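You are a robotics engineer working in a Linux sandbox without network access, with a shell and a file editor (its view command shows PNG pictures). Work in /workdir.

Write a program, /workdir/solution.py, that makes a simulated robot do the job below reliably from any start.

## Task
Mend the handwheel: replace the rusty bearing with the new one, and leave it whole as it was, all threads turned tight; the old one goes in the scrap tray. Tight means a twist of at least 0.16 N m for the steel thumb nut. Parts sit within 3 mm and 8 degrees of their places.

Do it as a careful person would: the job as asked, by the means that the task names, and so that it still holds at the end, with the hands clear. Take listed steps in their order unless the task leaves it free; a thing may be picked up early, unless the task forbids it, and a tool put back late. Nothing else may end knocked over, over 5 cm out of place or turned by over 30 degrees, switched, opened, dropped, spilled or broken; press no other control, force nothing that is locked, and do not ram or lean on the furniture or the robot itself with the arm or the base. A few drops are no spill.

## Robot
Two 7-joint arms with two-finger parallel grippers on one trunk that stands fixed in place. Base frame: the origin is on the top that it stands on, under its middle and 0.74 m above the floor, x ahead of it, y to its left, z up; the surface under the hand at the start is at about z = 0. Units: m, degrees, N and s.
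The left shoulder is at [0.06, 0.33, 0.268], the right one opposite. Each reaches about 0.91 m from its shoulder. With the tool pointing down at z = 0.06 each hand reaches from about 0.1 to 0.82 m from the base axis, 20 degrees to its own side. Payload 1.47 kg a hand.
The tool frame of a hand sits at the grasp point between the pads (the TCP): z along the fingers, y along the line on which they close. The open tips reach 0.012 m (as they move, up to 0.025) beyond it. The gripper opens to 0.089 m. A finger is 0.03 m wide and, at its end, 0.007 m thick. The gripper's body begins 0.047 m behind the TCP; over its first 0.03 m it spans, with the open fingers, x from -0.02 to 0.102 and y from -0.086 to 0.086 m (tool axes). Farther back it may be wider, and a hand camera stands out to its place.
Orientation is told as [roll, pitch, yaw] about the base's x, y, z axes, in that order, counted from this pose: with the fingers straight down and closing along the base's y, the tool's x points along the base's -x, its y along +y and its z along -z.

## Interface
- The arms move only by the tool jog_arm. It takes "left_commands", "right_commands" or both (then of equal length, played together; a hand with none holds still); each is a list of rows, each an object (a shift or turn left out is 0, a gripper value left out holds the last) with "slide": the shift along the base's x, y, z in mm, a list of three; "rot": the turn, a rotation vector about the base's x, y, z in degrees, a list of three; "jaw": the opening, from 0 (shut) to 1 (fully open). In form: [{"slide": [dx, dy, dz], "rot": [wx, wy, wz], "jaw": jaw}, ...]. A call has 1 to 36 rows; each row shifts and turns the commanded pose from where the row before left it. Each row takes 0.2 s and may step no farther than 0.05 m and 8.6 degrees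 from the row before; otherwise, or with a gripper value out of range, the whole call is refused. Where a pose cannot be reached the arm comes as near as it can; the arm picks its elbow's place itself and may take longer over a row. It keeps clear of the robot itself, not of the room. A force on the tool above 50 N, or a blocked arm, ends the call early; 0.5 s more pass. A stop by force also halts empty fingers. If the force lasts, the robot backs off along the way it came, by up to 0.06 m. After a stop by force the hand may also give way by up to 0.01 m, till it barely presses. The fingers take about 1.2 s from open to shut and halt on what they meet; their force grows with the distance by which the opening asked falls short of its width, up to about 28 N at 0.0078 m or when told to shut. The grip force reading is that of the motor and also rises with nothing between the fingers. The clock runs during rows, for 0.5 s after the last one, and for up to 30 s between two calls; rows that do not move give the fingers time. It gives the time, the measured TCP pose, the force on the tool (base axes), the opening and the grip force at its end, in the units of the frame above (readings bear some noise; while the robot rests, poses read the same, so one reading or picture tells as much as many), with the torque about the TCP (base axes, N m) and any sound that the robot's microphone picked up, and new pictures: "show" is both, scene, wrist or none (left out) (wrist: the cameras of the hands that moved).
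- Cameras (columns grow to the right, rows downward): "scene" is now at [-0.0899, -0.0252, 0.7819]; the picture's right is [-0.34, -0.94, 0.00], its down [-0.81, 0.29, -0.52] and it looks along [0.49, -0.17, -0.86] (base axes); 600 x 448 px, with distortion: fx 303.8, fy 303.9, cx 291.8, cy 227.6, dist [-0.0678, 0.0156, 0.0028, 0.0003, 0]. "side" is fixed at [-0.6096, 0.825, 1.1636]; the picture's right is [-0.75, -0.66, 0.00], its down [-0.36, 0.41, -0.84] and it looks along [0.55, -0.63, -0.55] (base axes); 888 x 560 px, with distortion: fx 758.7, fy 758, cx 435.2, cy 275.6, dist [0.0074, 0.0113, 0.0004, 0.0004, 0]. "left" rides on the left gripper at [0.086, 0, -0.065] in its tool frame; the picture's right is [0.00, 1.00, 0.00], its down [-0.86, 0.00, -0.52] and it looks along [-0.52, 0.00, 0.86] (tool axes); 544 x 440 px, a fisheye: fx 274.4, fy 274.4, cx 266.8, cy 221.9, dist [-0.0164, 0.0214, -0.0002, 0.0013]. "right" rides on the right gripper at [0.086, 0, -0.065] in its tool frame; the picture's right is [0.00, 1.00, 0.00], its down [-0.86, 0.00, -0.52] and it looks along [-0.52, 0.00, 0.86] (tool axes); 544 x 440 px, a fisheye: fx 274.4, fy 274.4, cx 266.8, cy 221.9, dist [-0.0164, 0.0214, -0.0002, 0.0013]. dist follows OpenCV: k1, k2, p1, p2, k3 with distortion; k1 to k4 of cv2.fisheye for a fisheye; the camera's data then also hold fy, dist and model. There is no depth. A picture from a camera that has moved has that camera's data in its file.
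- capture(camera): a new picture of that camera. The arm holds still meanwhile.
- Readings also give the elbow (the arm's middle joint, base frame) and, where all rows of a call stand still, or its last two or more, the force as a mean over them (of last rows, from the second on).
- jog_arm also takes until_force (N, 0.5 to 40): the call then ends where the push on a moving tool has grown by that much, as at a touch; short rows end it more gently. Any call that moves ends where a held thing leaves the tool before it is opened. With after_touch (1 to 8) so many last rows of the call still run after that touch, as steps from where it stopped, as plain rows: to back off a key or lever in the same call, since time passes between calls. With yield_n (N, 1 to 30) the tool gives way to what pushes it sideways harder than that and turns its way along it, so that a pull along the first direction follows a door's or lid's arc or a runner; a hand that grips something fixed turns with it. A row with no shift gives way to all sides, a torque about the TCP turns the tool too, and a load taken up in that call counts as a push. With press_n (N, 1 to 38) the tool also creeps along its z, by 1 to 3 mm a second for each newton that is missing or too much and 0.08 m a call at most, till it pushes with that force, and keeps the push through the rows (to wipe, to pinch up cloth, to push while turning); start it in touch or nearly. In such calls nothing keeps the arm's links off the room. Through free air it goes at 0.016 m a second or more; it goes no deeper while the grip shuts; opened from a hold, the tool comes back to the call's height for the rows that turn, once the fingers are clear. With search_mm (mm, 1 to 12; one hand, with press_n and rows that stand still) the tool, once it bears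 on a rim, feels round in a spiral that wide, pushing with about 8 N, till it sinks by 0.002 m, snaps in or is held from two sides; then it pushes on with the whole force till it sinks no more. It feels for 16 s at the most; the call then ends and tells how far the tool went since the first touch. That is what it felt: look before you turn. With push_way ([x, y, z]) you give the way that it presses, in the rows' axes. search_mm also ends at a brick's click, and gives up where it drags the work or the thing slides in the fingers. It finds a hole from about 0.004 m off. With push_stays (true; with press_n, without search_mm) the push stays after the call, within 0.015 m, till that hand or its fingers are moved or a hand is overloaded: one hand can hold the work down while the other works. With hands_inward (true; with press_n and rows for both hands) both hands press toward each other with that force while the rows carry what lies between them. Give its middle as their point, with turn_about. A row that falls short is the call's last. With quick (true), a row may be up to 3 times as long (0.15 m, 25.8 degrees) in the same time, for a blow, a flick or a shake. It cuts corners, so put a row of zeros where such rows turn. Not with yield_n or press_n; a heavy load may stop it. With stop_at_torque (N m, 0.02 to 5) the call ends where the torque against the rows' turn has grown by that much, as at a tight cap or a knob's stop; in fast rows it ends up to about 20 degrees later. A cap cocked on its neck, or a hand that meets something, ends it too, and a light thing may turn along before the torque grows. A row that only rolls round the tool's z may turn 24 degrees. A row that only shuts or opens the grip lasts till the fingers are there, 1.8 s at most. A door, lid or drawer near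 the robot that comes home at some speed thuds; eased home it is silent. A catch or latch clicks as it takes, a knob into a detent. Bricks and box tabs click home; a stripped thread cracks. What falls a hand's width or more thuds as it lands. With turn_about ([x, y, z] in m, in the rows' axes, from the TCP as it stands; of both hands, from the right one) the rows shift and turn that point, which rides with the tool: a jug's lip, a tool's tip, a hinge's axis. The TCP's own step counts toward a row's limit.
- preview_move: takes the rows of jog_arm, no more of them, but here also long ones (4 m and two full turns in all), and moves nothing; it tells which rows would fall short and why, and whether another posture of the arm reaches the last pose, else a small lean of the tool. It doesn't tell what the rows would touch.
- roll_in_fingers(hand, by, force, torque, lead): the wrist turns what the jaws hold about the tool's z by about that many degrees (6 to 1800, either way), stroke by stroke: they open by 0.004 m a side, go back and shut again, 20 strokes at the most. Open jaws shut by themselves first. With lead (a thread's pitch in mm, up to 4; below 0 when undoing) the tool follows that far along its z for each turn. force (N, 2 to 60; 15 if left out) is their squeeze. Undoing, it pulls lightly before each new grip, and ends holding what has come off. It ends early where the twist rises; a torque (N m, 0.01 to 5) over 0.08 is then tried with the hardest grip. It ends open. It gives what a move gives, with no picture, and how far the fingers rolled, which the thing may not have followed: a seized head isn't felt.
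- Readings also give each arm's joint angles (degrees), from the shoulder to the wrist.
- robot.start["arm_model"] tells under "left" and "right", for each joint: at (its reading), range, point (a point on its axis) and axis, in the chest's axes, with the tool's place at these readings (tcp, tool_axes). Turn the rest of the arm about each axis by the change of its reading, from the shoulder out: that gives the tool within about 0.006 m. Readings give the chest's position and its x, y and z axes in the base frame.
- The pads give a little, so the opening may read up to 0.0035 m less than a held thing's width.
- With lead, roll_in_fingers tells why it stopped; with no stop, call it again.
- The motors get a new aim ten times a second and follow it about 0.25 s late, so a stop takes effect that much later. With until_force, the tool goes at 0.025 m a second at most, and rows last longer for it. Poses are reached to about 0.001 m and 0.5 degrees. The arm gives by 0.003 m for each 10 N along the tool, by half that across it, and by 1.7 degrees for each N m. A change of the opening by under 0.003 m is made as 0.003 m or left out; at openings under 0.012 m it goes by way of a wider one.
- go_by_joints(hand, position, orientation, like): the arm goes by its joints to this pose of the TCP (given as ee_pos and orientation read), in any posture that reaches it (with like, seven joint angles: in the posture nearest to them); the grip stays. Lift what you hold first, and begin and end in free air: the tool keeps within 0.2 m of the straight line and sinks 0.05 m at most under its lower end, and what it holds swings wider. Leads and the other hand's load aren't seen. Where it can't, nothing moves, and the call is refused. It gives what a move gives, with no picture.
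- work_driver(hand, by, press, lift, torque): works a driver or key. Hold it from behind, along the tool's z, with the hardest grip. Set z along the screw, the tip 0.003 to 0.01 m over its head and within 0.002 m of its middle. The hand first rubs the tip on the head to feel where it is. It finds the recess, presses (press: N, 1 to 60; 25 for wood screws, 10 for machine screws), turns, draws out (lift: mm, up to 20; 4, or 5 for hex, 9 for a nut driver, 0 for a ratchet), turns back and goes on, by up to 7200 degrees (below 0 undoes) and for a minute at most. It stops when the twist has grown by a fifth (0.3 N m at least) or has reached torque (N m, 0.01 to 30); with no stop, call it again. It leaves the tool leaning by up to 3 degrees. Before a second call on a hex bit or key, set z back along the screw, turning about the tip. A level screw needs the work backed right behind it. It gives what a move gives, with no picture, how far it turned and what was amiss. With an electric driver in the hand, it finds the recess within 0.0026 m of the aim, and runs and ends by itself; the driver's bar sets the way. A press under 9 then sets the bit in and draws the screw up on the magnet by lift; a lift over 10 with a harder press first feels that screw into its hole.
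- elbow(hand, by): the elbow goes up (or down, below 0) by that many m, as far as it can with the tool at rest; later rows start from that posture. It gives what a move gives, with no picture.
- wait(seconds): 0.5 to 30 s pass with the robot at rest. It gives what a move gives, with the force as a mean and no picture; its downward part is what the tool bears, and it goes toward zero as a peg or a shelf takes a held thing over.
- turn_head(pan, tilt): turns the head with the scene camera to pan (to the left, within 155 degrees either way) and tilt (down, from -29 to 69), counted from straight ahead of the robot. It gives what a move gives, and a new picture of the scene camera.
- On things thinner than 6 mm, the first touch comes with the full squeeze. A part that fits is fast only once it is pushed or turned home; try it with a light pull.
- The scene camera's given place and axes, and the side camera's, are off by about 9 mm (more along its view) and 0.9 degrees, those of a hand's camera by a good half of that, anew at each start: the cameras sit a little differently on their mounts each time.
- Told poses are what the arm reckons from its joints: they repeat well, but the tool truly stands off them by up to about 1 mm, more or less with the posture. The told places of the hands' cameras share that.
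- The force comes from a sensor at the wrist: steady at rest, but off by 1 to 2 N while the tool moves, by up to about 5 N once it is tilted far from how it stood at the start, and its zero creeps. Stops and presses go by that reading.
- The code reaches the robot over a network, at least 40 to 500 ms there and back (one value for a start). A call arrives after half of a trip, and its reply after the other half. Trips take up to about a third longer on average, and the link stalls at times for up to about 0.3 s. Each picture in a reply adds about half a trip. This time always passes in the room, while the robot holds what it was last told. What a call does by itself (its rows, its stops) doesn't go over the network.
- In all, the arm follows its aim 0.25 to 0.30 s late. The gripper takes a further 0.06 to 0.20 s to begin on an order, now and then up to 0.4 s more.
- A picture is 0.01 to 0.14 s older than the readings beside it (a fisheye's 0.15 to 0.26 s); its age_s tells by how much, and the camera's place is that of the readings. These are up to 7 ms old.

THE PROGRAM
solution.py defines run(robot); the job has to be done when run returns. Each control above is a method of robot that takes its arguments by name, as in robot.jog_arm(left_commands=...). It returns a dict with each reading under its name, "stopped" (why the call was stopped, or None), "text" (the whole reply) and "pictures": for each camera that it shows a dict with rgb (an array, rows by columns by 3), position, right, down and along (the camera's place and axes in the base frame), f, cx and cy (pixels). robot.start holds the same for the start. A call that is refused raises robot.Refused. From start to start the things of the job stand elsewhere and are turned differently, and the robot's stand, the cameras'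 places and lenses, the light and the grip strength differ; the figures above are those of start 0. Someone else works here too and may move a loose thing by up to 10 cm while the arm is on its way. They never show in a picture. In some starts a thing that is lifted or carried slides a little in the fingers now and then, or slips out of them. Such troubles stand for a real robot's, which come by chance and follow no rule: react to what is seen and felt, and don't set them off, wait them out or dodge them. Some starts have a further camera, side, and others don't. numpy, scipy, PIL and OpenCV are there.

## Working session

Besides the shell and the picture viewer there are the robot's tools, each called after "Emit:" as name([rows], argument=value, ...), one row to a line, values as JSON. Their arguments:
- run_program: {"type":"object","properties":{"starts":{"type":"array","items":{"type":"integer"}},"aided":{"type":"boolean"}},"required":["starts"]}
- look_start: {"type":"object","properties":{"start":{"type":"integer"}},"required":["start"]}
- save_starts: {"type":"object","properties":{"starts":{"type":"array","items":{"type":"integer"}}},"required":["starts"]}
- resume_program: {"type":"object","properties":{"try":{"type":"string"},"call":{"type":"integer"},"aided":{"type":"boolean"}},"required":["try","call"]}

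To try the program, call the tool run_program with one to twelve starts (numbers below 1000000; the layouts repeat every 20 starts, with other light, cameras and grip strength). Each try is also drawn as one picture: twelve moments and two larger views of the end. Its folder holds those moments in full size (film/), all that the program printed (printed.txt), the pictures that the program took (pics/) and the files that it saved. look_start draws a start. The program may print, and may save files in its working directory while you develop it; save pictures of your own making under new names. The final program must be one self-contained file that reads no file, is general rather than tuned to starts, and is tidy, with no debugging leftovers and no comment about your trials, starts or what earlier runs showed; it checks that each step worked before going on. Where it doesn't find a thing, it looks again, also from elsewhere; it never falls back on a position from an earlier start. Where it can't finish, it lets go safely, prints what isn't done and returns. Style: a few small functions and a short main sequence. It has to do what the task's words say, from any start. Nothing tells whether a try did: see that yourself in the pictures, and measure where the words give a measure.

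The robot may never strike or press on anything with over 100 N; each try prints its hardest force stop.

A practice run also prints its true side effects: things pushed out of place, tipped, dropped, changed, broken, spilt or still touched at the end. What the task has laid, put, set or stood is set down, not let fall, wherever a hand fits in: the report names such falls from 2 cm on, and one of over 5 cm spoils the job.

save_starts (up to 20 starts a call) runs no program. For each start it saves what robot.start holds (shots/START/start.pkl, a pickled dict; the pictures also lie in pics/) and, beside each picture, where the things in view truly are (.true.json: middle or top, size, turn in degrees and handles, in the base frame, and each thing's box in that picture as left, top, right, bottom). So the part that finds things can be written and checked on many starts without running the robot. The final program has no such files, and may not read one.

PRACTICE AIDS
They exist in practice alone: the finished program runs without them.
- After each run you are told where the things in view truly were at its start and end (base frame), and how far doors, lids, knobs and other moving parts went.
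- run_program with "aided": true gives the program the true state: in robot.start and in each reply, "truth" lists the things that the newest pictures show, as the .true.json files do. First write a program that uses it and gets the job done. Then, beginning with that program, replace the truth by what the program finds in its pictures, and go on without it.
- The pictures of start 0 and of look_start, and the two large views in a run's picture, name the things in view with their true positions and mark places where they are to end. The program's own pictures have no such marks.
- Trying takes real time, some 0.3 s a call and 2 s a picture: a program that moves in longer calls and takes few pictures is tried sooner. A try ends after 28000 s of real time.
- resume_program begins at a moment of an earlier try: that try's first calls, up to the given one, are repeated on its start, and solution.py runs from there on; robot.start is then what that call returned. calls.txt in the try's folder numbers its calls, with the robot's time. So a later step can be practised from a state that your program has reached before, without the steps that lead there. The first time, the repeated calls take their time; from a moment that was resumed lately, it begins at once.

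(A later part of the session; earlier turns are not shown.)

```bash
cd /workdir && sed -n 400,800p main.py
```

```text
        self.place = np.array(reply["left_ee_pos"])
        self.tilt, self.lean, yaw = reply["left_orientation"]
        self.yaw = nearest_turn(yaw, 180 + self.joints[6] - self.joints[0] - self.joints[2])
        self.axes = Rotation.from_euler("xyz", reply["left_orientation"], degrees=True).as_matrix() * [-1, 1, -1]
        self.gap, self.torque = reply["left_finger_gap"], reply["left_moment"][2]
        if self.grip and self.gap < self.grip.part.width - 0.005:
            raise Mishap(f"the {self.part_with().name} slipped out of the fingers")
        return reply["stopped"]

    def jog(self, rows, **options):
        """Play rows; tells whether something stopped them."""
        return any(self.read(self.robot.jog_arm(left_commands=rows[i:i + 36], **options))
                   for i in range(0, len(rows), 36))

    def rows_via(self, poses, step=0.03, angle=8, tilt=0):
        """Rows that lead through poses of place, yaw and lean."""
        rows, at, start = [], self.place, [self.tilt, self.lean, self.yaw]
        for place, yaw, lean in poses:
            end = np.array([tilt, lean, yaw])
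            n = int(max(np.linalg.norm(place - at) / step, np.linalg.norm(end - start) / angle)) + 1
            way = Rotation.from_euler("xyz", np.linspace(start, end, n + 1), degrees=True)
            rows += [{"slide": (1000 * (place - at) / n).tolist(), "rot": turn.tolist()}
                     for turn in (way[1:] * way[:-1].inv()).as_rotvec(degrees=True)]
            at, start = place, end
        return rows

    def move(self, place, yaw, lean, tilt=0):
        """Go through free air."""
        for _ in range(2):
            stopped = self.jog(self.rows_via([(place, yaw, lean)], tilt=tilt) + [{}])
            if not stopped and np.linalg.norm(self.place - place) < 0.004 and abs(self.yaw - yaw) < 3:
                return
        self.shun(place, yaw)

    def shun(self, place, yaw):
        """Give up on a pose, and keep away from it from now on."""
        self.shunned.append((place, yaw))
        raise Missed(f"the hand did not get to {place.round(3)}")

    def has_room(self, poses):
        """Whether a way through these poses keeps clear of all that a higher one would clear."""
        ends = np.array([np.r_[pose] for pose in poses])
        steps = np.linspace(ends[:-1], ends[1:], 20).reshape(-1, 5)
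        points = np.array([step[:3] + hand_points(0.07) @ attitude(*step[3:]).T for step in steps])
        return room(self.fixed * (self.fixed < OVERHEAD), points).min() > 0.01

    def route(self, place, yaw, lean):
        """Poses that lead up, across and down to a place, if need be turning at the open middle of the bench.

        Empty if the arm cannot follow any such way.
        """
        for z, direct in product(sorted((TRAVEL, OVERHEAD), key=lambda z: abs(z - place[2])), (True, False)):
            via = [] if direct else [(np.r_[LOOKOUTS[0], z], self.yaw, self.lean), (np.r_[LOOKOUTS[0], z], yaw, lean)]
            poses = [(np.r_[self.place[:2], z], self.yaw, self.lean), *via, (np.r_[place[:2], z], yaw, lean)]
            if z >= OVERHEAD or self.has_room(poses):
                poses = poses[int(abs(self.place[2] - z) < 0.005):] + [(place, yaw, lean)] * int(abs(place[2] - z) > 0.005)
                if "every row is in reach" in self.robot.preview_move(left_commands=self.rows_via(poses, 0.1, 30))["text"]:
                    return poses
        return []

    def travel(self, place, yaw, lean, z=TRAVEL):
        """Go over a place, and bring the elbow up again if it has swung out."""
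        poses = self.route(np.r_[place[:2], z], yaw, lean)
        if not poses:
            raise NoRoom(f"the arm finds no way to {place.round(3)}")
        for pose in poses:
            self.move(*pose)
        if abs(self.joints[2]) > 36:
            self.read(self.robot.elbow(hand="left", by=0.2))

    def unwind(self):
        """If the upper arm has rolled over or the wrist has folded back, go to the usual posture, high up."""
        for place in [0.3, 0.0, 0.4], [0.33, 0.2, 0.4], [0.33, -0.12, 0.4]:
            if abs(self.joints[2]) < 90 and self.joints[5] > 0:
                return
            yaw = outward(np.array(place))
            self.jog([rise((0.36 - self.place[2]) / 10)] * 10)
            with suppress(self.robot.Refused):
                self.read(self.robot.go_by_joints(hand="left", position=place, orientation=[0, 0, yaw],
                                                  like=[180 - yaw, 0, 0, 95, 0, 85, 0]))

    def feel(self, place, force, step=0.003):
        """Go slowly, keeping the hand's attitude; tells whether it touched something first."""
        n = int(np.linalg.norm(place - self.place) / step) + 1
        return self.jog([{"slide": (1000 * (place - self.place) / n).tolist()}] * n, until_force=force)

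    def look(self):
        return View(self.robot.capture(camera="left")["pictures"]["left"], self.mount)

    def hold(self, part):
        """Shut the fingers on a part and note how it sits in them."""
        self.jog([jaws(0)])
        if not -0.003 < self.gap - part.width < 0.0015:
            raise Missed(f"the fingers missed the {part.name}")
        point = (part.top - self.place) @ self.axes * [1, 0, 1]
        self.grip = Grip(part, point, self.lean, part.width + 0.012, part.turn - self.yaw)

    def held_top(self):
        return self.place + self.axes @ self.grip.point

    def check_grip(self):
        """See how the part sits in the fingers now, as it may have slid down or sagged."""
        view, grip = self.look(), self.grip
        spans = (0.003 if grip.lean > 15 else 0, 0, 0.008, 0 if grip.part.round else 10, 0)
        frame = self.axes @ attitude(0, grip.lean).T
        top, pitch, _ = view.fit(grip.part, self.held_top(), frame, spans, frame.T)
        grip.point = (top - self.place) @ self.axes
        grip.lean -= pitch if abs(pitch) > 2 else 0
        return view

    def part_with(self):
        """Note where and how the part leaves the hand."""
        part = self.grip.part
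        part.top, part.turn, self.grip = self.held_top(), self.yaw + self.grip.twist, None
        return part

    def let_go(self):
        """Open the fingers and rise off the part."""
        self.jog([jaws(self.part_with().width + 0.012)])
        self.move(np.r_[self.place[:2], TRAVEL], self.yaw, self.lean)


# ---------------------------------------------------------------- room on the bench

def cells(points):
    """Indices of the grid's cells under points."""
    index = np.clip(np.rint((points - GRID[0, 0])[..., :2] / CELL), 0, np.subtract(GRID.shape[:2], 1)).astype(int)
    return index[..., 0], index[..., 1]


def disc(middle, radius):
    return apart(GRID, middle) < radius


def box(middle, turn, half):
    return np.all(abs((GRID[..., :2] - middle[:2]) @ heading(turn)[:2, :2]) < half, axis=-1)


def fixed_heights(views, axis, loose):
    """Heights of all that stays put: what hides the table rises like a leaning leaflet, or as a wall if right across."""
    covered = np.array([view.likeness(TABLE, GRID) < 0.2 for view in views])
    shown = np.array([view.shows(GRID) for view in views]) & ~disc(axis, 0.12)
    hidden = covered.all(axis=0) | ((covered & shown).sum(axis=0) > 0.6 * shown.sum(axis=0))
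    hidden = cv2.medianBlur(hidden.astype(np.uint8), 5).astype(bool)
    for thing in loose:
        hidden &= ~disc(thing.top, thing.radius + 0.012)
    hidden &= ~box([-0.02, 0], 0, [0.1, 0.06])
    stand = hidden & disc(axis, 0.1)
    run = (hidden & ~stand).astype(float)
    for i in range(1, len(run)):
        run[i] *= run[i - 1] + 1
    heights = np.where(run > 0, np.minimum(0.03 + 2.8 * CELL * run, 0.265), 0.015 * stand)
    heights[(hidden.mean(axis=1) > 0.95) & (GRID[:, 0, 0] > axis[0])] = 0.4
    return np.max([heights, 0.1 * box([-0.025, 0], 0, [0.1, 0.045]), 0.4 * box([-0.06, 0], 0, [0.07, 0.02])], axis=0)


def hand_points(gap):
    """Points on the outside of the open hand, in the tool's axes; the spindle does not fit between them."""
    profile = [(-0.005, tip_reach(gap)), (0, tip_reach(gap)), (0.007, tip_reach(gap)), (0.013, 0), (0.03, -0.025)]
    fingers = [(x, side * (gap / 2 + y), z) for y, z in profile for x in (-0.015, 0, 0.015) for side in (-1, 1)]
    palm = product((-0.02, -0.007, 0.007, 0.02), np.linspace(-1, 1, 9) * (gap / 2 + 0.042), [-0.047])
    camera = product(np.linspace(0.036, 0.102, 5), np.linspace(-0.025, 0.025, 4), (-0.047, -0.08))
    wrist = (ring(0.05, z, n=18)[:, :3] for z in np.linspace(-0.08, -0.28, 9))
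    return np.vstack([fingers, *palm, *camera, ring(0.035, -0.07, n=14)[:, :3], *wrist])


def room(heights, points):
    """Level distance from each point to the nearest thing that reaches up to it."""
    levels = np.stack([cv2.distanceTransform((heights <= z).astype(np.uint8), cv2.DIST_L2, 5)
                       for z in np.arange(0, 0.3, 0.01)])
    level = np.clip((points[..., 2] - 0.003) / 0.01, 0, len(levels) - 1).astype(int)
    return CELL * levels[(level, *cells(points))]


# ---------------------------------------------------------------- the job

class Job:
    def __init__(self, robot):
        self.hand = Hand(robot)
        self.things = make_things()
        self.nut, self.washer, self.wheel, self.dial, self.collar, self.rusty, self.new, self.tray = self.things
        self.axis = None
        self.open = None     # where parts are looked for: the farther out, the wider a berth other things get
        self.vacant = []     # places where a lost part has been looked for from close by

    def lookouts(self, place):
        """Views of the bench from one lookout after another, the nearest to a place first."""
        for swing in -90, 90:
            for lookout in LOOKOUTS[np.argsort(apart(LOOKOUTS, place))]:
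                with suppress(NoRoom):
                    self.hand.travel(lookout, outward(lookout) + swing, 25, OVERHEAD)
                    yield self.hand.look()

    def search(self, thing, z=None, views=()):
        """Find a thing in the given views or from the lookouts; a part that does not lie flat is freed."""
        for _ in range(4):
            last, seen = LOOKOUTS[0] if thing.top is None else thing.top, []
            if thing.top is None or thing is self.tray:
                region = disc(last, 0.45)
            else:
                region = room(self.heights(thing, True) + ~self.open, GRID) > min(thing.radius, 0.02) - 0.005
                for place in self.vacant:
                    region &= ~disc(place, 0.025)
            for group in chain([views] if views else [], ([view] for view in self.lookouts(last))):
                match, top, turn = max((view.find(thing, z or thing.height, region) for view in group), key=itemgetter(0))
                if match > 0.65:
                    thing.top, thing.turn = top, turn
                    return
                seen += group
            put_right = self.free_askew if thing.round else self.level_wheel
            if thing.top is None or thing is self.tray or not (seen and put_right(thing, seen)):
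                break
            views = ()
        raise Trouble(f"the {thing.name} is nowhere to be seen")

    def views_round(self, place):
        """Views of a place from above, from three sides as far as the arm gets there."""
        views = []
        for swing in -100, 0, 100:
            with suppress(NoRoom):
                self.hand.travel(place, outward(place) + swing, 0, OVERHEAD)
                views.append(self.hand.look())
        return views

    def level_wheel(self, wheel, views):
        """If the wheel hangs or leans askew, take it square to its hub and set it down flat; tells whether it did."""
        hand, layers = self.hand, np.arange(0.01, 0.16, 0.008)[:, None, None] * UP
        points = GRID[::3, ::3][disc(wheel.top, 0.25)[::3, ::3]] + layers
        red = redness(views, points)
        wheel.top = points[red >= 0.75 * red.max()].mean(axis=0)
        views = views + self.views_round(wheel.top)
        views.sort(key=lambda view: -view.shows(wheel.top + ring(0.08)[None, :, :3]).mean())
        match, wheel.top, frame = tilted_pose(wheel, views[:6])
        spokes = sorted((frame @ heading(turn) for turn in (0, 120, 240)), key=itemgetter((2, 0)))
        for spoke, side in product(spokes if match > 0.4 else [], (1, -1)):
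            tilt, lean, yaw = Rotation.from_matrix(spoke * [side, side, 1]).as_euler("xyz", degrees=True)
            grip = Grip(wheel, Grip.planned(wheel).point * [side, 1, 1], lean, wheel.width + 0.016)
            try:
                yaw = self.plan(grip, wheel.top, [yaw], on_spindle=apart(wheel.top, self.axis) < wheel.radius)[1]
            except NoRoom:
                continue
            place = wheel.top - spoke * [-side, side, -1] @ grip.point
            hand.travel(place + 0.08 * frame[:, 2], yaw, lean, OVERHEAD)
            hand.move(place + 0.08 * frame[:, 2], yaw, lean, tilt)
            hand.feel(place, 4)
            hand.hold(wheel)
            hand.grip.lean = 0
            hand.feel(np.r_[place[:2], TRAVEL], 12, 0.005)
            hand.move(np.r_[place[:2], OVERHEAD], yaw, 0)
            self.park(wheel)
            return True
        return False

    def free_askew(self, part, views):
        """Look over the patches of the part's colour in these views and free it; tells whether it was there."""
        taken = ~self.open | (self.hand.fixed > 0) | box([0, 0], 0, [0.07, 0.08])
        for other in self.things:
            if other is not part and (other.round or other is self.tray and part is self.washer):
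                taken |= disc(other.top, other.radius)
        bare = room(taken, GRID) > 0.008
        unchecked = bare & disc(self.axis, 0.55)
        for _ in range(5):
            top = spot(part, views, bare, unchecked)[1]
            unchecked &= ~disc(top, 0.05)
            close = self.views_round(top)
            strength, top = spot(part, close, bare, bare & disc(top, 0.04)) if close else (0, top)
            if strength > 0.16:
                part.top = top
                self.free(part)
                self.hand.jog([jaws(part.width + 0.016)])
                return True
        return False

    def free(self, part):
        """Get a loose part into the open: take the wheel away if it is in the way, or else drag the part."""
        wheel, self.vacant = self.wheel, []
        if apart(part.top, wheel.top) > wheel.radius + (0.05 if wheel.mounted else part.radius):
            return self.draw_out(part)
        if not wheel.mounted:
            return self.carry(wheel, self.park)
        above = [other for other in (self.washer, wheel) if other.mounted]
        for other in above:
            self.carry(other, self.park)
        self.search(part)
        self.carry(part, self.park)
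        for other in reversed(above):
            self.carry(other, self.mount)

    def draw_out(self, part):
        """Move a part a short way toward the most room."""
        ways = heading(np.arange(0, 360, 15))[..., 0]
        rays = part.top * [1, 1, 0] + np.linspace(0, 0.04, 5)[:, None, None] * ways
        free = room(self.heights(part, False) + disc(RIGHT_SHOULDER, 0.19), rays)
        way = ways[free.sum(axis=0).argmax()]
        if not self.pinch(part, way, cornered=free[0, 0] < part.radius + 0.01):
            self.drag(part, way)

    def touch_down(self, grip, foot, yaws=None, ignore=0):
        """Lower the finger tips over a place till they meet something; tells whether there was room for that."""
        hand = self.hand
        try:
            yaw = self.plan(grip, foot + 0.005 * UP, yaws, ignore=ignore)[1]
        except NoRoom:
            return False
        hand.travel(grip.hand_for(foot, yaw), yaw, grip.lean)
        hand.jog([jaws(grip.gap)])
        hand.move(grip.hand_for(foot + 0.06 * UP, yaw), yaw, grip.lean)
        hand.feel(grip.hand_for(foot, yaw), 3, 0.002)
        return True

    def pinch(self, part, way, cornered):
        """Move a part between the fingers, and tip it off its edge if there is room; tells whether they had it."""
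        hand, gap = self.hand, part.width + 0.016
        start = np.r_[part.top[:2], 0] + (0.008 * way if cornered else 0.4 * part.radius * UP)
        yaws = np.degrees(np.arctan2(way[1], way[0])) + np.array([0, 15, 165, 180, 195, 345]) if cornered else None
        grips = (Grip(part, tip_reach(gap) * UP, lean, gap) for lean in (0, -20, 30))
        if not any(self.touch_down(grip, start, yaws, 0.03 * cornered) for grip in grips):
            return False
        hand.jog([rise(0.002), jaws(0)])
        held = part.height / 2 < hand.gap < part.width + 0.0015
        if held and cornered:
            hand.feel(hand.place + 0.045 * way + 0.003 * UP, 8)
        elif held:
            by_faces = hand.gap < part.height + 0.003
            hand.move(hand.place + 0.025 * way + 0.03 * UP, hand.yaw, *((0, 40) if by_faces else (40, 0)))
            hand.feel(hand.place - 0.04 * UP, 3, 0.002)
        hand.jog([rise(0.003), jaws(hand.gap + 0.014)] + [rise(0.01)] * 4)
        hand.move(np.r_[hand.place[:2], TRAVEL], hand.yaw, hand.lean)
        return held

    def drag(self, part, way):
        """Draw a part a short way under the tips of the shut fingers, or under their low corner."""
        hand, start = self.hand, np.r_[part.top[:2], 0] - 0.3 * part.radius * way
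        for ignore, lean in product((0, 0.03), (0, 30, 45)):
            if self.touch_down(Grip(part, np.array([-0.015 if lean else 0, 0, tip_reach(0)]), lean, 0), start, None, ignore):
                hand.jog([{"slide": (1.5 * way).tolist()}] * 30, press_n=4, push_way=[0, 0, -1])
                return hand.move(np.r_[hand.place[:2], TRAVEL], hand.yaw, lean)
        raise Trouble(f"the {part.name} lies out of the fingers' reach")

    def sight(self, thing):
        """See a loose thing from where the hand is; gives the view if it still was about where it had been."""
        view, was = self.hand.look(), thing.top
        match, top, turn = view.locate(thing, was, thing.turn)
        if match > (0.45 if apart(top, was) < 0.002 else 0.7 if thing.round else 0.55):
            thing.top, thing.turn, self.vacant = top, turn, []
            return view
        self.search(thing, views=[view])
        self.vacant.append(was)

    def see_on_spindle(self, wheel):
        """Look for the wheel along the spindle and note how it sits; tells whether it is there."""
        self.hand.travel(self.axis, outward(self.axis) - 90, 0, OVERHEAD)
        view = self.hand.look()
        tops = self.axis + np.arange(wheel.seat, STUD_TOP + wheel.height, 0.002)[:, None] * UP
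        top = max(tops, key=lambda top: view.match(wheel, top))
        top, _, turn = view.fit(wheel, top, heading(wheel.first_turn), (0, 0, 0.005, 0, 45), n=31)
        if view.match(wheel, top) < 0.6:
            return False
        wheel.top = self.axis + (wheel.seat if top[2] < wheel.seat + 0.004 else top[2]) * UP
        wheel.turn = wheel.first_turn + turn
        return True

    def feel_on_spindle(self, part):
        """Feel for a round part from above with narrow fingers and note how it sits; tells whether it is there."""
        hand, grip, seat = self.hand, Grip.planned(part, part.lean), self.axis + part.seat * UP
        yaw = self.plan(grip, seat, on_spindle=True)[1]
        place = grip.hand_for(seat, yaw)
        place[2] = part.seat - (hand_points(0.022) @ attitude(yaw, grip.lean).T)[:, 2].min()
        hand.travel(place, yaw, grip.lean)
        hand.jog([jaws(0.022)])
        there = hand.feel(place - 0.004 * UP, 3)
        if there:
            part.top = seat + (hand.place[2] - place[2]) * (hand.place[2] > place[2] + 0.002) * UP
        hand.move(np.r_[place[:2], TRAVEL], yaw, grip.lean)
        return there

    def survey(self):
        """Find the handwheel, calibrate the camera on it and map the bench."""
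        hand, wheel, pictures = self.hand, self.wheel, []
        hand.jog([jaws(0.089)])
        self.search(wheel, wheel.seat)
        for z, swing in (OVERHEAD, -120), (OVERHEAD, -40), (OVERHEAD, 40), (OVERHEAD, 120), (0.2, 110), (0.2, 0), (0.2, -110):
            hand.move(np.r_[wheel.top[:2], z], outward(wheel.top) + swing, 0)
            pictures.append(hand.look().picture)
        for _ in range(2):
            hand.mount, self.axis, misfit = calibrate([View(p, hand.mount) for p in pictures], wheel, self.nut)
            for part in self.things[:6]:
                part.top, part.mounted = self.axis + part.seat * UP, True
        views = [View(picture, hand.mount) for picture in pictures]
        match, _, wheel.turn = views[-2].locate(wheel, wheel.top, wheel.turn)
        if misfit > 1.5 or match < 0.55:
            raise Trouble("the views of the handwheel do not agree")
        wheel.first_turn = wheel.turn
        self.search(self.tray, views=views[:4])
        self.search(self.new, views=views[:4])
        hand.fixed = fixed_heights(views, self.axis, (self.tray, self.new))
        self.open = (room(hand.fixed, GRID) > 0.5 * (apart(GRID, self.axis) - 0.3)) & (GRID[..., 0] > -0.04)
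        grip = Grip.planned(self.rusty, self.rusty.lean)
        top, yaw = self.plan(grip, self.tray.top + 0.02 * UP)
        hand.travel(grip.hand_for(top, yaw), yaw, grip.lean)
        self.search(self.tray, views=[hand.look()])
```

```bash
cd /workdir && sed -n 800,1200p main.py; cat dev.py
```

```text
        self.search(self.tray, views=[hand.look()])

    def heights(self, but, on_spindle):
        """Heights of what is in the way of the hand."""
        tray, discs = self.tray, [] if on_spindle else [(self.axis, 0.032, 0.05), (self.axis, 0.009, STUD_TOP)]
        for part in self.things[:-1]:
            if part is not but and not (on_spindle and part.mounted):
                discs.append((part.top, part.radius, part.top[2] + (0.008 if part is self.wheel else 0)))
        if self.wheel is not but:
            crank = self.wheel.top + heading(self.wheel.turn) @ [0.0622, 0, 0.052]
            discs.append((crank, 0.01, crank[2]))
        walls = box(tray.top, tray.turn, [0.056, 0.046]) & ~box(tray.top, tray.turn, [0.049, 0.039])
        return np.max([self.hand.fixed, tray.height * walls, *(z * disc(middle, radius) for middle, radius, z in discs)], axis=0)

    def plan(self, grip, tops, yaws=None, on_spindle=False, leans=(), ignore=0):
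        """Of these places for a part's top, the one and the yaw with most room that the arm reaches easily.

        The hand needs room at the further leans too; things lower than the height to ignore do not count.
        """
        self.hand.unwind()
        part, tops, leans = grip.part, np.reshape(tops, (-1, 3)), (grip.lean, *leans)
        hull = [(hand_points(grip.gap) - grip.point) @ attitude(0, lean).T for lean in leans]
        if len(tops) > 1:
            hull += [ring(part.radius * share, -part.height, n=20)[:, :3] for share in (0.1, 0.4, 0.7, 1)]
        if yaws is None:
            options = [(top, outward(top) + swing) for top in tops for swing in SWINGS]
        else:
            options = [(top, nearest_turn(yaw, outward(top))) for top in tops for yaw in yaws]
        tops, yaws = (np.array(column) for column in zip(*options))
        places, heights = grip.hand_for(tops, yaws), self.heights(part, on_spindle)
        free = room(heights * (heights > ignore), tops[:, None] + np.vstack(hull) @ heading(-yaws)).min(axis=1)
        cost = np.max([strain(places, yaws, lean) for lean in leans], axis=0) + 0.04 * apart(tops, self.axis)
        cost -= np.interp(free, [0, 0.03, 0.06], [0, 0.03, 0.036])
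        for place, yaw in self.hand.shunned:
            cost += 0.03 * (apart(places, place) < 0.04) * (abs(yaws - yaw) < 35)
        for i in np.argsort(cost + (free <= CELL))[:12]:
            if free[i] > CELL and all(self.hand.route(places[i], yaws[i], lean) for lean in leans):
                return tops[i], yaws[i]
        raise NoRoom(f"the hand finds no room for the {part.name}")

    def clear_of_stud(self, part):
        return self.axis + (STUD_TOP + 0.012 + part.height) * UP

    def hover(self, grip, part):
        """Come over a loose part and see it from close by, following it if it has been moved."""
        hand, part.upturned = self.hand, False
        for _ in range(10):
            yaws = outward(self.axis) + SWINGS + part.turn - part.first_turn if part is self.dial else None
            yaw = self.plan(grip, part.top, yaws if part.round else [part.turn])[1]
            hand.travel(grip.hand_for(part.top, yaw), yaw, grip.lean)
            if self.sight(part):
                hand.move(grip.hand_for(part.top + 0.04 * UP, yaw), yaw, grip.lean)
                view = self.sight(part)
                if view and part.underside:
                    part.upturned, part.top = view.side_up(part)
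                if view:
                    return yaw if part.round else nearest_turn(part.turn, yaw)
        raise Trouble(f"the {part.name} is not where it seems to be")

    def reach(self, part, lean=0.0, yaws=None):
        """Bring the open fingers round a part."""
        hand, grip = self.hand, Grip.planned(part, lean)
        hand.jog([jaws(part.width + 0.016)])
        if part.mounted:
            yaw = self.plan(grip, part.top, yaws if part.round else [part.turn], on_spindle=True)[1]
            hand.travel(grip.hand_for(part.top, yaw), yaw, lean)
        else:
            yaw = self.hover(grip, part)
        above = self.clear_of_stud(part) if part.mounted else part.top + 0.012 * UP
        hand.move(grip.hand_for(above + part.depth * UP, yaw), yaw, lean)
        place = grip.hand_for(part.top, yaw)
        hand.feel(place + 0.006 * UP, 5, 0.005) or hand.feel(place, 4)
        if hand.place[2] > place[2] + 0.003:
            hand.shun(place, yaw)

    def lift(self, part):
        """Lift the held part, feeling its way if it is on the spindle."""
        hand = self.hand
        if part.mounted:
            clear = self.clear_of_stud(part)
            if all(hand.feel(hand.place + clear - hand.held_top(), 12, 0.005) for _ in range(5)):
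                raise Trouble(f"the {part.name} sticks on the spindle")
            part.mounted = False
        hand.move(np.r_[hand.place[:2], TRAVEL], hand.yaw, hand.lean)

    def pick(self, part):
        """Take a part; one that lies too tight for the right lean is moved to a free spot first."""
        if part is self.nut and part.mounted:
            return self.unscrew(part)
        for lean in dict.fromkeys([part.lean, 0, -20, 30, 45] if part.round else [0]):
            try:
                self.reach(part, lean)
            except NoRoom:
                continue
            self.hand.hold(part)
            if lean != part.lean or part.upturned:
                self.take_afresh(part, "lay upside down" if part.upturned else "had to be moved first")
            if part is self.dial:
                self.read_dial(part)
            return self.lift(part)
        raise NoRoom(f"the hand finds no room round the {part.name}")

    def read_dial(self, dial):
        """See how the held dial is turned; the first reading tells how it has to go back."""
        turn = self.hand.look().numerals(dial, dial.top)
        self.hand.grip.twist = turn - self.hand.yaw
        if dial.first_turn is None:
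            dial.first_turn = turn

    def lower_onto(self, top, yaw):
        """Lower the held part till it rests; tells whether it did so with its top at this place."""
        hand = self.hand
        hand.move(hand.grip.hand_for(top + 0.03 * UP, yaw), yaw, hand.grip.lean)
        touched = hand.feel(hand.grip.hand_for(top - 0.005 * UP, yaw), 3, 0.002)
        if hand.held_top()[2] > top[2] + 0.003:
            hand.check_grip()
        return touched and hand.held_top()[2] < top[2] + 0.005

    def park(self, part):
        """Set the held part down on a free bit of the table, the right way up."""
        hand = self.hand
        region = disc(self.axis, 0.32) & (GRID[..., 0] > 0.1) & ~disc(RIGHT_SHOULDER, 0.24) & ~disc(self.tray.top, 0.07)
        spots = GRID[::8, ::8][region[::8, ::8]] + part.height * UP
        for _ in range(3):
            top, yaw = self.plan(hand.grip, spots, leans=ROCK if part.upturned else ())
            hand.travel(hand.grip.hand_for(top, yaw), yaw, hand.grip.lean)
            hand.check_grip()
            if self.lower_onto(top, yaw):
                hand.let_go()
                part.top[2] = part.height
                return part.upturned and self.turn_over(part, yaw)
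            hand.fixed[disc(top, part.radius + 0.02)] += 0.03
        raise Trouble(f"the {part.name} finds no rest on the table")

    def turn_over(self, part, yaw):
        """Give the part under the hand two quarter turns, standing it on its edge in between."""
        hand, foot, part.upturned = self.hand, np.r_[part.top[:2], 0], False
        for height, aside in (part.height / 2, 0.005), (part.radius, -0.008):
            part.top = foot + height * UP
            grip = Grip(part, np.array([aside, 0, tip_reach(part.width) - 0.003]), ROCK[0], 0)
            hand.move(grip.hand_for(part.top + 0.04 * UP, yaw), yaw, grip.lean)
            hand.feel(grip.hand_for(part.top, yaw), 4)
            hand.hold(part)
            grip.lean = ROCK[1]
            hand.travel(grip.hand_for(foot, yaw), yaw, grip.lean)
            hand.move(grip.hand_for(foot + 0.045 * UP, yaw), yaw, grip.lean)
            hand.feel(grip.hand_for(foot, yaw), 3, 0.002)
            hand.jog([jaws(hand.part_with().width + 0.016)])
            hand.move(hand.place + 0.04 * UP, yaw, grip.lean)
        hand.move(foot + 0.1 * UP, yaw, 0)

    def scrap(self, part):
        """Set the held part down in the tray."""
        hand, tray = self.hand, self.tray
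        for _ in range(3):
            top, yaw = self.plan(hand.grip, np.r_[tray.top[:2], TRAY_FLOOR + part.height])
            hand.travel(hand.grip.hand_for(top, yaw), yaw, hand.grip.lean)
            if hand.check_grip().match(tray, tray.top) > 0.2 and self.lower_onto(top, yaw):
                hand.let_go()
                return self.check_scrapped(part)
            self.search(tray)
        raise Trouble(f"the {part.name} does not go into the tray")

    def check_scrapped(self, part):
        views = [self.hand.look()]
        self.search(self.tray, views=views)
        self.search(part, TRAY_FLOOR + part.height, views)
        if not self.in_tray(part):
            raise Mishap(f"the {part.name} lies outside the tray")

    def in_tray(self, part):
        return np.all(abs((part.top - self.tray.top) @ heading(self.tray.turn))[:2] < [0.04, 0.03])

    def thread_over(self, part, top, yaw, force):
        """Slide the held part down the spindle till its top is at this place; tells whether it got there."""
        hand = self.hand
        hand.travel(hand.grip.hand_for(top, yaw), yaw, hand.grip.lean)
        for drop in 0, 0.006:
            hand.check_grip()
            hand.move(hand.grip.hand_for(self.clear_of_stud(part) - drop * UP, yaw), yaw, hand.grip.lean)
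        part.mounted = True
        for search in {}, {"search_mm": 4}, {}, {"search_mm": 4}, {}:
            hand.feel(hand.place + top - 0.005 * UP - hand.held_top(), force)
            if hand.held_top()[2] < top[2] + 0.004:
                return True
            hand.jog([{}] * 3, press_n=8, push_way=[0, 0, -1], **search)
        return False

    def take_afresh(self, part, why):
        """Set the held part down, so that it can be taken with a new grip."""
        self.lift(part)
        self.park(part)
        raise Mishap(f"the {part.name} {why}")

    def mount(self, part):
        """Put the held part on its seat."""
        hand, top = self.hand, self.axis + part.seat * UP
        keyed = [part.first_turn - hand.grip.twist] if part.keyed else None
        if not self.thread_over(part, top, self.plan(hand.grip, top, keyed, on_spindle=True)[1], 7):
            self.take_afresh(part, "did not go onto its seat")
        hand.let_go()
        part.top = top

    def nut_is_threaded(self):
        """Try the held nut with a light pull."""
        hand, before = self.hand, self.hand.place[2]
        hand.jog([rise(0.003), {}])
        if hand.place[2] > before + 0.001:
            return False
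        hand.jog([rise(-0.003)])
        return True

    def unscrew(self, nut):
        hand, lead = self.hand, LEAD * STROKE / 360
        self.reach(nut, yaws=[outward(self.axis) - STROKE / 2])
        for _ in range(20):
            nut.top = hand.place + hand.axes @ Grip.planned(nut).point
            hand.hold(nut)
            hand.jog([rise(lead)] + roll(STROKE))
            if not self.nut_is_threaded():
                return self.lift(nut)
            hand.grip = None
            hand.jog([jaws(nut.width + 0.012)] + roll(-STROKE))
        raise Trouble("the nut does not come off")

    def start_nut(self, nut):
        """Put the held nut on the stud and turn it till its thread has caught."""
        top, lead = self.axis + (STUD_TOP - 0.003 + nut.height) * UP, LEAD * STROKE / 360
        if self.thread_over(nut, top, outward(self.axis) + STROKE / 2, 3):
            self.hand.jog([rise(-0.0015)] + roll(-STROKE, 15) + [rise(0.0015 - lead)], stop_at_torque=0.1)
            if self.nut_is_threaded():
                return
        self.take_afresh(nut, "did not catch the thread")

    def tighten(self, nut):
        """Run the nut down, then turn it on in small steps till the wrist feels it tight."""
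        hand, middle, seated = self.hand, outward(self.axis), False
        top, hand.grip = np.r_[self.axis[:2], hand.held_top()[2]], None
        hand.jog([jaws(nut.width + 0.012)])
        hand.move(Grip.planned(nut).hand_for(top, 0), hand.yaw, 0)
        for _ in range(20):
            hand.jog([jaws(nut.width + 0.012)] + roll(middle + (60 if seated else STROKE / 2) - hand.yaw) + [{}])
            slack = hand.torque
            hand.jog([jaws(0)])
            if not seated:
                seated = hand.jog([rise(-LEAD * STROKE / 360)] + roll(-STROKE, 15), stop_at_torque=0.08)
                continue
            for _ in range(25):
                hand.jog(roll(-4) + [{}])
                if hand.torque - slack > TIGHT:
                    return hand.jog([jaws(nut.width + 0.012)])
            seated = False
        raise Trouble("the nut does not get tight")

    def carry(self, part, deliver):
        """Take a part and deliver it; if it gets away, find it and take it again."""
        hand, misses, cornered = self.hand, 0, False
        for attempt in range(15):
            try:
                if cornered:
                    self.free(part)
                if attempt and not hand.grip:
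                    self.recover(part)
                if not hand.grip:
                    self.pick(part)
                return deliver(part)
            except (Mishap, NoRoom) as trouble:
                misses = misses + 1 if isinstance(trouble, Missed) else 0
                loose = part.round and not part.mounted and not hand.grip
                cornered = loose and (isinstance(trouble, NoRoom) or misses > 1)
                if isinstance(trouble, NoRoom) and not cornered:
                    raise
                print(f"Trying again: {trouble}.")
        raise Trouble(f"the {part.name} keeps getting away")

    def recover(self, part):
        """Find a part that has got away: it is on the spindle or on the table."""
        self.hand.jog([jaws(part.width + 0.016)])
        on_spindle = self.feel_on_spindle if part.round else self.see_on_spindle
        part.mounted = apart(part.top, self.axis) < 0.03 and on_spindle(part)
        if not part.mounted:
            self.search(part)

    def inspect(self):
        """Check that the nut is right down and the wheel turned as it was."""
        for part, on_spindle in (self.nut, self.feel_on_spindle), (self.wheel, self.see_on_spindle):
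            if not on_spindle(part) or part.top[2] > part.seat:
                raise Trouble(f"the {part.name} is not on its seat")
        if abs(self.wheel.turn - self.wheel.first_turn) > 8:
            raise Trouble("the wheel is not turned as it was")

    def finish(self):
        """Leave whatever is held in a safe place and take the hand away."""
        hand = self.hand
        with suppress(Trouble):
            if hand.grip and not hand.grip.part.mounted:
                self.park(hand.grip.part)
        if hand.grip:
            hand.feel(np.r_[hand.place[:2], 0], 3)
        hand.grip = None
        hand.jog([jaws(hand.gap + 0.012)])
        hand.move(np.r_[hand.place[:2], OVERHEAD], hand.yaw, hand.lean)


def run(robot):
    job = Job(robot)
    stack = [job.washer, job.wheel, job.dial, job.collar]
    steps = [("raise the right arm", raise_right_arm, robot), ("survey the bench", job.survey),
             *((f"take off the {part.name}", job.carry, part, job.park) for part in [job.nut, *stack]),
             ("scrap the rusty bearing", job.carry, job.rusty, job.scrap),
             *((f"put on the {part.name}", job.carry, part, job.mount) for part in [job.new, *stack[::-1]]),
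             ("start the nut", job.carry, job.nut, job.start_nut), ("tighten the nut", job.tighten, job.nut),
             ("inspect the handwheel", job.inspect)]
    try:
        while steps:
            _, action, *arguments = steps[0]
            action(*arguments)
            steps.pop(0)
    except Exception as trouble:
        print(f"Stopped: {trouble}. Not done: {', '.join(step[0] for step in steps)}.")
    try:
        job.finish()
    except (Trouble, robot.Refused) as trouble:
        print(f"The hand could not be taken clear: {trouble}.")


# ======== development hooks
import pickle, time, traceback
np.set_printoptions(precision=4, suppress=True, linewidth=250)
LOG = open('log.txt', 'w'); _print = print
def print(*a):
    _print(*a, file=LOG, flush=True)
    if not str(a[0]).startswith((' ', '==')): _print(*a)
REC = []; TRUTH = [None]; NAMES = {'nut':'steel thumb nut','washer':'brass washer','wheel':'red handwheel','dial':'graduated dial','collar':'black collar','tray':'scrap tray'}
def _tru(name, truth=None):
    for t in (truth if truth is not None else TRUTH[0]) or []:
        if t['name'] == NAMES.get(name, name) and 'centre' in t: return t
def _ts(name, truth=None):
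    t = _tru(name, truth); return 'TRUE %s yaw %s tilt %s z %s' % (t['centre'], t['yaw'], t['tilt'], t['foot_top_z']) if t else ''
class Spy:
    def __init__(s, robot): s.r = robot; s.start = robot.start; s.Refused = robot.Refused; s.n = 0
    def __getattr__(s, name):
        def call(**kw):
            try: r = getattr(s.r, name)(**kw); s.n += 1
            except s.Refused as e: print('  REFUSED', name, e); raise
            if name == 'capture':
                TRUTH[0] = r.get('truth'); r['pictures']['left']['truth'] = r.get('truth'); r['pictures']['left']['n'] = s.n
            elif name == 'preview_move':
                if 'every row' not in r['text']: print('  #%d preview %s' % (s.n, r['text'][:300].replace('\n', ' ')))
            else:
                rows = kw.get('left_commands', []); opt = ' '.join('%s=%s' % (k, v) for k, v in kw.items() if k not in ('left_commands', 'push_way', 'position', 'orientation', 'like', 'hand'))
                extra = [l for l in r['text'].split('\n') if not l.startswith(('t:', 'left_', 'right_', 'chest', 'head', 'truth', 'left joints', 'right joints'))]
                print('  #%d %.0fs %s%d %s%s p%s o%s F%s M%s g%.4f J%s %s' % (s.n, r['t'], name[:3], len(rows), opt, ''.join(' jaw%.3f' % (q['jaw'] * .089) for q in rows if 'jaw' in q), r['left_ee_pos'], r['left_orientation'], r['left_force'], r['left_moment'], r['left_finger_gap'], [round(q) for q in r['left_joint angles']], ' '.join(extra).replace('the force on the tool changed by as much as was asked', 'TOUCH').replace('; the commanded pose is now the measured one', '')[:260]))
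            return r
        return call
def _wrap(cls, name, after):
    f = getattr(cls, name)
    def g(self, *a, **k):
        return after(f, self, *a, **k)
    setattr(cls, name, g)
def _locate(f, v, thing, top, turn):
    r = f(v, thing, top, turn); print(' LOCATE', thing.name, '#%d' % v.picture['n'], top, '->', r[1], '%.1f m%.2f' % (r[2], r[0]), _ts(thing.name, v.picture['truth']))
    REC.append(dict(kind='locate', name=thing.name, picture=v.picture, mount=v.mount, top=top, turn=turn, result=r)); return r
def _inhand(h, g, before):
    t = _tru(g.part.name)
    if not t: return ''
    mid = before[0] + attitude(0, before[1]).T @ [0, 0, -g.part.height / 2 if g.part.round else 0.0172]
    d = ((t['centre'] - h.place) @ h.axes - mid) * 1000
    return 'OFF %s%s' % (d.round(1), ' BIG' if np.linalg.norm(d) > 2 or t['tilt'] > 2 else '')
def _check(f, h):
    g = h.grip; before = (g.point.copy(), g.lean); v = f(h); ft = (FIT[0][0] - h.place) @ h.axes
    print(' GRIP', g.part.name, '#%d' % v.picture['n'], 'point', (before[0] * 1000).round(1), 'fit', (ft * 1000).round(1), round(FIT[0][1], 1), 'SLID' if np.linalg.norm(before[0] - g.point) > 0.002 else '', 'lean %.1f -> %.1f' % (before[1], g.lean), 'm%.2f' % v.match(g.part, h.held_top()), 'top', h.held_top(), _ts(g.part.name), _inhand(h, g, before))
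    REC.append(dict(kind='grip', name=g.part.name, picture=v.picture, mount=v.mount, place=h.place, axes=h.axes, before=before, after=(g.point.copy(), g.lean))); return v
def _plan(f, j, grip, tops, *a, **k):
    t = time.time(); r = f(j, grip, tops, *a, **k); print(' PLAN', grip.part.name, r[0], 'yaw %.0f swing %.0f' % (r[1], r[1] - outward(r[0])), '%.1fs' % (time.time() - t)); return r
def _say(f, j, *a, **k):
    print('==', f.__name__, *[getattr(x, 'name', '') for x in a]); return f(j, *a, **k)
def _look(f, h):
    v = f(h); REC.append(dict(kind='look', picture=v.picture, mount=v.mount, place=h.place, yaw=h.yaw, lean=h.lean)); return v
FIT = [None]
def _fit(f, v, *a, **k):
    FIT[0] = f(v, *a, **k); return FIT[0]
_wrap(View, 'fit', _fit); _wrap(View, 'locate', _locate); _wrap(Hand, 'check_grip', _check); _wrap(Job, 'plan', _plan); _wrap(Hand, 'look', _look)
for _n in ('search', 'survey', 'reach', 'lift', 'park', 'scrap', 'mount', 'unscrew', 'start_nut', 'tighten', 'recover', 'finish', 'inspect', 'free', 'drag', 'pinch', 'take_afresh', 'level_wheel'): _wrap(Job, _n, _say)
def _onsp(f, j, part):
    r = f(j, part); print(' ONSPINDLE', part.name, r, part.top, round(float(part.turn - (part.first_turn or 0)), 1), _ts(part.name)); return r
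_wrap(Job, 'see_on_spindle', _onsp); _wrap(Job, 'feel_on_spindle', _onsp)
def _num(f, v, dial, top):
    r = f(v, dial, top); print(' NUMERALS', round(dial.turn, 1), '->', round(r, 1), _ts('dial')); return r
_wrap(View, 'numerals', _num)
_spot = spot
def spot(th, views, bare, region):
    r = _spot(th, views, bare, region); print(' SPOT', th.name, round(r[0], 2), r[1], *{_ts(th.name, v.picture['truth']) for v in views})
    REC.append(dict(kind='spot', name=th.name, ns=[v.picture['n'] for v in views], picture=views[0].picture, region=region, bare=bare, result=r)); return r
_calibrate = calibrate
def calibrate(*a):
    r = _calibrate(*a); print(' CAL', r[0][:3] * 1000, np.degrees(r[0][3:6]), r[0][6], r[1], r[2], _ts('nut')); return r
_run = run
def run(robot):
    try: _run(Spy(robot))
    finally:
        for r in REC:
            p = r['picture']
            if 'rgb' in p: p['png'] = cv2.imencode('.png', p.pop('rgb'))[1]
        pickle.dump(REC, open('rec.pkl', 'wb'))

_finish = Job.finish
_sys = __import__('sys')
def _carry_tb(f):
    def g(*a, **k):
        try: return f(*a, **k)
        except Exception as e:
            if not isinstance(e, Trouble): print('CRASH', traceback.format_exc())
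            raise
    return g
for _n in ('carry', 'survey', 'tighten', 'inspect'): setattr(Job, _n, _carry_tb(getattr(Job, _n)))
_wrap(Hand, 'unwind', lambda f, h: (print('== unwind') if abs(h.joints[2]) > 90 or h.joints[5] < 0 else None, f(h)))
_tilted_pose = tilted_pose
def tilted_pose(w, views):
    r = _tilted_pose(w, views); print(' TILTED m%.2f' % r[0], r[1], r[1] + 0.0172 * r[2][:, 2], 'tilt %.1f' % np.degrees(np.arccos(r[2][2, 2])), *{_ts('wheel', v.picture['truth']) for v in views}); return r
```

```bash
cd /workdir && ls runs | tail -20; cat lg.sh; cat fk.py; grep -n "unwind" runs/038_start67/log.txt | head; 
```

```text
035_start49
035_start62
036_start35
036_start41
036_start43
036_start47
036_start49
036_start62
037_start35
037_start41
037_start43
037_start47
037_start62
037_start66
038_start58
038_start66
038_start67
038_start68
038_start69
038_start70
#!/bin/bash
# lg.sh run from-pattern nlines
grep -A${3:-30} ${4:+-B$4} -m${5:-1} -e "$2" runs/$1/log.txt | sed 's/ J\[[^]]*\]//; s/stopped in row \([0-9]*\) (left hand): /S\1 /; s/; the commanded pose now lies.*//; s/until_force/uf/' | cut -c1-${W:-200}
import pickle, numpy as np, re, glob, sys
from scipy.spatial.transform import Rotation
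np.set_printoptions(precision=3, suppress=True, linewidth=200)
S=pickle.load(open('shots/0/start.pkl','rb')); M=S['arm_model']['left']
def fk(J):
    pts=np.array(M['point']+[M['tcp']],float)
    for i in reversed(range(7)):
        R=Rotation.from_rotvec(np.multiply(M['axis'][i],J[i]-M['at'][i]),degrees=True); p=np.array(M['point'][i])
        pts[i+1:]=R.apply(pts[i+1:]-p)+p
    return pts+[0,0,0.268]
if __name__=='__main__':
    print(fk(M['at'])); print(M['range'])
    for f in sorted(glob.glob('runs/02[456]_*/log.txt')):
        for l in open(f):
            m=re.search(r'#(\d+) .*until_force=3 p\[([^]]*)\] o\[([^]]*)\].* J\[([^]]*)\]',l)
            if m and eval(m[3])[1]>60:
                J=eval(m[4]); P=fk(J); tcp=np.array(eval(m[2])); sw=(eval(m[3])[2]-180-np.degrees(np.arctan2(tcp[1]-.33,tcp[0]-.06))+180)%360-180
                print(f[5:16],m[1],'tcp',tcp,'swing %.0f'%sw,'elbow',P[3],'wrist',P[5],J)
519:== unwind
```

```bash
cd /workdir && sed -n 495,535p runs/038_start67/log.txt | cut -c1-330; python3 fk.py | head -12
```

```text
  #536 991s jog7  p[0.3228, 0.2807, 0.2092] o[0.0, 0.2, 76.9] F[0.3, 0.2, -2.3] M[0.02, 0.02, -0.02] g0.0340 J[32, -43, -18, 154, -13, 68, -80] 
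== park wheel
 PLAN wheel [0.32   0.27   0.0168] yaw 77 swing -90 1.5s
  #539 993s jog2  p[0.3231, 0.282, 0.2105] o[-0.1, 0.2, 76.9] F[0.3, 0.1, -2.4] M[0.04, 0.03, -0.01] g0.0340 J[32, -44, -19, 154, -14, 68, -80] 
 GRIP wheel #540 point [11.9 -0.  13.5] fit [11.9 -0.  13.9] -0.4  lean 0.2 -> 0.2 m0.52 top [0.3204 0.2703 0.1966] TRUE [0.321, 0.27, 0.214] yaw -13.0 tilt 0 z [0.18, 0.248] OFF [ 0.2 -0.7  0.2]
  #541 996s jog6  p[0.323, 0.2817, 0.0604] o[0.3, 0.1, 77.5] F[0.1, 0.0, -2.0] M[0.04, 0.0, -0.01] g0.0340 J[32, -21, -26, 168, -17, 32, -80] 
  #542 1000s jog18 until_force=3 p[0.3229, 0.2817, 0.0303] o[0.3, 0.1, 77.4] F[0.2, 0.1, -2.2] M[0.02, 0.0, -0.02] g0.0340 J[34, -13, -28, 169, -15, 23, -82] stopped in row 18 (left hand): TOUCH; the commanded pose now lies on the row's line, as far along as the tool got
  #543 1002s jog1  jaw0.046 p[0.3231, 0.2817, 0.0303] o[0.3, 0.1, 77.4] F[0.2, 0.0, 0.8] M[0.02, 0.01, -0.02] g0.0462 J[34, -13, -28, 169, -15, 23, -82] 
  #544 1004s jog7  p[0.323, 0.2816, 0.2097] o[0.0, 0.1, 77.3] F[0.1, 0.2, 0.7] M[-0.01, 0.01, -0.02] g0.0462 J[31, -43, -18, 154, -13, 68, -80] 
FETCHED TRUE [0.321, 0.27, 0.034] yaw -13.0 tilt 0 z [0.0, 0.068]
== reach new bearing 
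  #546 1006s jog1  jaw0.058 p[0.3229, 0.2815, 0.2095] o[0.1, 0.1, 77.3] F[0.1, 0.2, 0.7] M[-0.01, 0.0, -0.02] g0.0585 J[31, -43, -18, 154, -13, 68, -80] 
 PLAN new bearing [ 0.2178 -0.1566  0.014 ] yaw 93 swing -15 0.4s
  #549 1010s jog16  p[0.2175, -0.1472, 0.2099] o[-0.2, 30.1, 92.9] F[-0.2, -0.7, 0.3] M[0.12, -0.05, 0.01] g0.0585 J[59, -8, 12, 139, 27, 21, -38] 
 LOCATE new bearing #550 [ 0.2178 -0.1566  0.014 ] -> [ 0.2187 -0.1594  0.014 ] 0.0 m1.00 TRUE [0.218, -0.161, 0.007] yaw -73.0 tilt 0 z [0.0, 0.014]
  #551 1013s jog6  p[0.2179, -0.1505, 0.0676] o[-0.2, 30.1, 92.9] F[-0.3, -0.3, 0.2] M[0.08, -0.05, 0.01] g0.0585 J[54, 16, 25, 136, 72, -2, -83] 
 LOCATE new bearing #552 [ 0.2187 -0.1594  0.014 ] -> [ 0.2184 -0.1595  0.014 ] 0.0 m1.00 TRUE [0.218, -0.161, 0.007] yaw -73.0 tilt 0 z [0.0, 0.014]
  #553 1014s jog2  p[0.2189, -0.1505, 0.0481] o[0.4, 30.0, 93.3] F[0.1, -0.7, 0.3] M[0.12, -0.01, -0.02] g0.0585 J[46, 22, 33, 132, 83, -6, -97] 
  #554 1016s jog3 until_force=5 p[0.218, -0.1501, 0.0341] o[0.4, 30.0, 93.2] F[0.2, -0.2, 0.4] M[0.06, -0.01, -0.02] g0.0585 J[50, 25, 30, 127, 104, -6, -119] 
  #555 1017s jog3 until_force=4 p[0.2177, -0.1505, 0.0282] o[0.5, 30.0, 93.3] F[-0.5, -0.9, 0.6] M[0.17, -0.08, 0.02] g0.0585 J[53, 26, 26, 126, 108, -4, -122] 
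  #556 1019s jog1  jaw0.000 p[0.2173, -0.1503, 0.0283] o[0.3, 29.9, 93.3] F[0.0, -0.7, 0.4] M[0.1, -0.07, 0.01] g0.0408 J[54, 25, 26, 126, 109, -4, -122] 
== lift new bearing
  #557 1022s jog8  p[0.2174, -0.1502, 0.2104] o[-0.2, 29.9, 93.0] F[-0.2, -0.5, -1.1] M[0.1, -0.04, 0.0] g0.0408 J[6, 39, 89, 110, 124, -47, -151] 
== park new bearing
== unwind
  #558 1024s jog10  p[0.2173, -0.1499, 0.3601] o[-0.2, 29.9, 93.0] F[0.1, -0.1, -1.4] M[0.01, -0.01, -0.03] g0.0408 J[12, 40, 98, 85, 131, -70, -161] 
  REFUSED go_by_joints it found no way there; nothing moved
  #559 1028s jog10  p[0.2174, -0.1499, 0.36] o[-0.2, 29.9, 93.0] F[0.1, -0.1, -1.2] M[0.04, -0.02, -0.03] g0.0408 J[12, 40, 98, 85, 131, -70, -161] 
  REFUSED go_by_joints it found no way there; nothing moved
  #560 1030s jog10  p[0.2174, -0.1499, 0.36] o[-0.2, 29.9, 93.0] F[0.3, -0.2, -1.4] M[0.04, 0.02, -0.05] g0.0408 J[12, 40, 98, 85, 131, -70, -161] 
  REFUSED go_by_joints it found no way there; nothing moved
  #561 preview left hand would fall short: row 5, 6, 7, 8, 9, 10, 11, 12, 13, 14 (row 5: the arm would meet the other arm; short by 0.005 m and 15.0 degrees; another posture of the arm reaches the last pose)
  #562 preview left hand would fall short: row 11, 12, 13, 14, 15, 16, 17, 18 (row 11: joint 5, 6 at its end (1 is at the shoulder); short by 0.001 m and 21.0 degrees; another posture of the arm reaches the last pose)
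  #563 preview left hand would fall short: row 5, 6, 7, 8, 9, 10, 11, 12, 13, 14 (row 5: joint 6 at its end (1 is at the shoulder); short by 0.007 m and 21.0 degrees; another posture of the arm reaches the last pose)
  #564 preview left hand would fall short: row 9, 10, 11, 12, 13, 14, 15, 16, 17, 18 (row 9: joint 5, 6 at its end (1 is at the shoulder); short by 0.001 m and 25.0 degrees; another posture of the arm reaches the last pose)
  #565 preview left hand would fall short: row 5, 6, 7, 8, 9, 10, 11, 12, 13, 14 (row 5: the arm would meet the other arm; short by 0.004 m and 13.0 degrees; another posture of the arm reaches the last pose)
  #566 preview left hand would fall short: row 11, 12, 13, 14, 15, 16, 17, 18 (row 11: joint 5, 6 at its end (1 is at the shoulder); short by 0.001 m and 21.0 degrees; another posture of the arm reaches the last pose)
  #567 preview left hand would fall short: row 5, 6, 7, 8, 9, 10, 11, 12, 13, 14 (row 5: joint 5, 6 at its end (1 is at the shoulder); short by 0.006 m and 16.0 degrees; another posture of the arm reaches the last pose)
  #568 preview left hand would fall short: row 9, 10, 11, 12, 13, 14, 15, 16, 17, 18 (row 9: joint 5, 6 at its end (1 is at the shoulder); short by 0.001 m and 26.0 degrees; another posture of the arm reaches the last pose)
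  #569 preview left hand would fall short: row 5, 6, 7, 8, 9, 10, 11, 12, 13 (row 5: the arm would meet the other arm; short by 0.004 m and 10.0 degrees; another posture of the arm reaches the last pose)
  #570 preview left hand would fall short: row 11, 12, 13, 14, 15, 16, 17 (row 11: joint 5, 6 at its end (1 is at the shoulder); short by 0.002 m and 18.0 degrees; another posture of the arm reaches the last pose)
[[ 0.06   0.33   0.268]
 [ 0.06   0.33   0.268]
 [ 0.057  0.334  0.561]
 [ 0.086  0.29   0.562]
 [ 0.273  0.006  0.651]
 [ 0.273  0.006  0.651]
 [ 0.315 -0.057  0.554]
 [ 0.315 -0.057  0.404]]
[[-175.0, 175.0], [-116.0, 118.0], [-175.0, 175.0], [-3.0, 181.0], [-175.0, 175.0], [-95.0, 178.0], [-175.0, 175.0]]
024_start48 169 tcp [ 0.304 -0.112  0.036] swing -121 elbow [0.308 0.18  0.336] wrist [ 0.504 -0.072  0.188] (26, 68, 30, 66, 16, 99, -136)
024_start48 177 tcp [ 0.298 -0.111  0.033] swing -121 elbow [0.312 0.187 0.337] wrist [ 0.503 -0.065  0.185] (24, 68, 32, 68, 14, 97, -135)
024_start48 207 tcp [ 0.303 -0.112  0.035] swing -122 elbow [0.328 0.209 0.318] wrist [ 0.513 -0.058  0.186] (17, 73, 45, 67, 3, 97, -129)Exception ignored on flushing sys.stdout:
BrokenPipeError: [Errno 32] Broken pipe
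```

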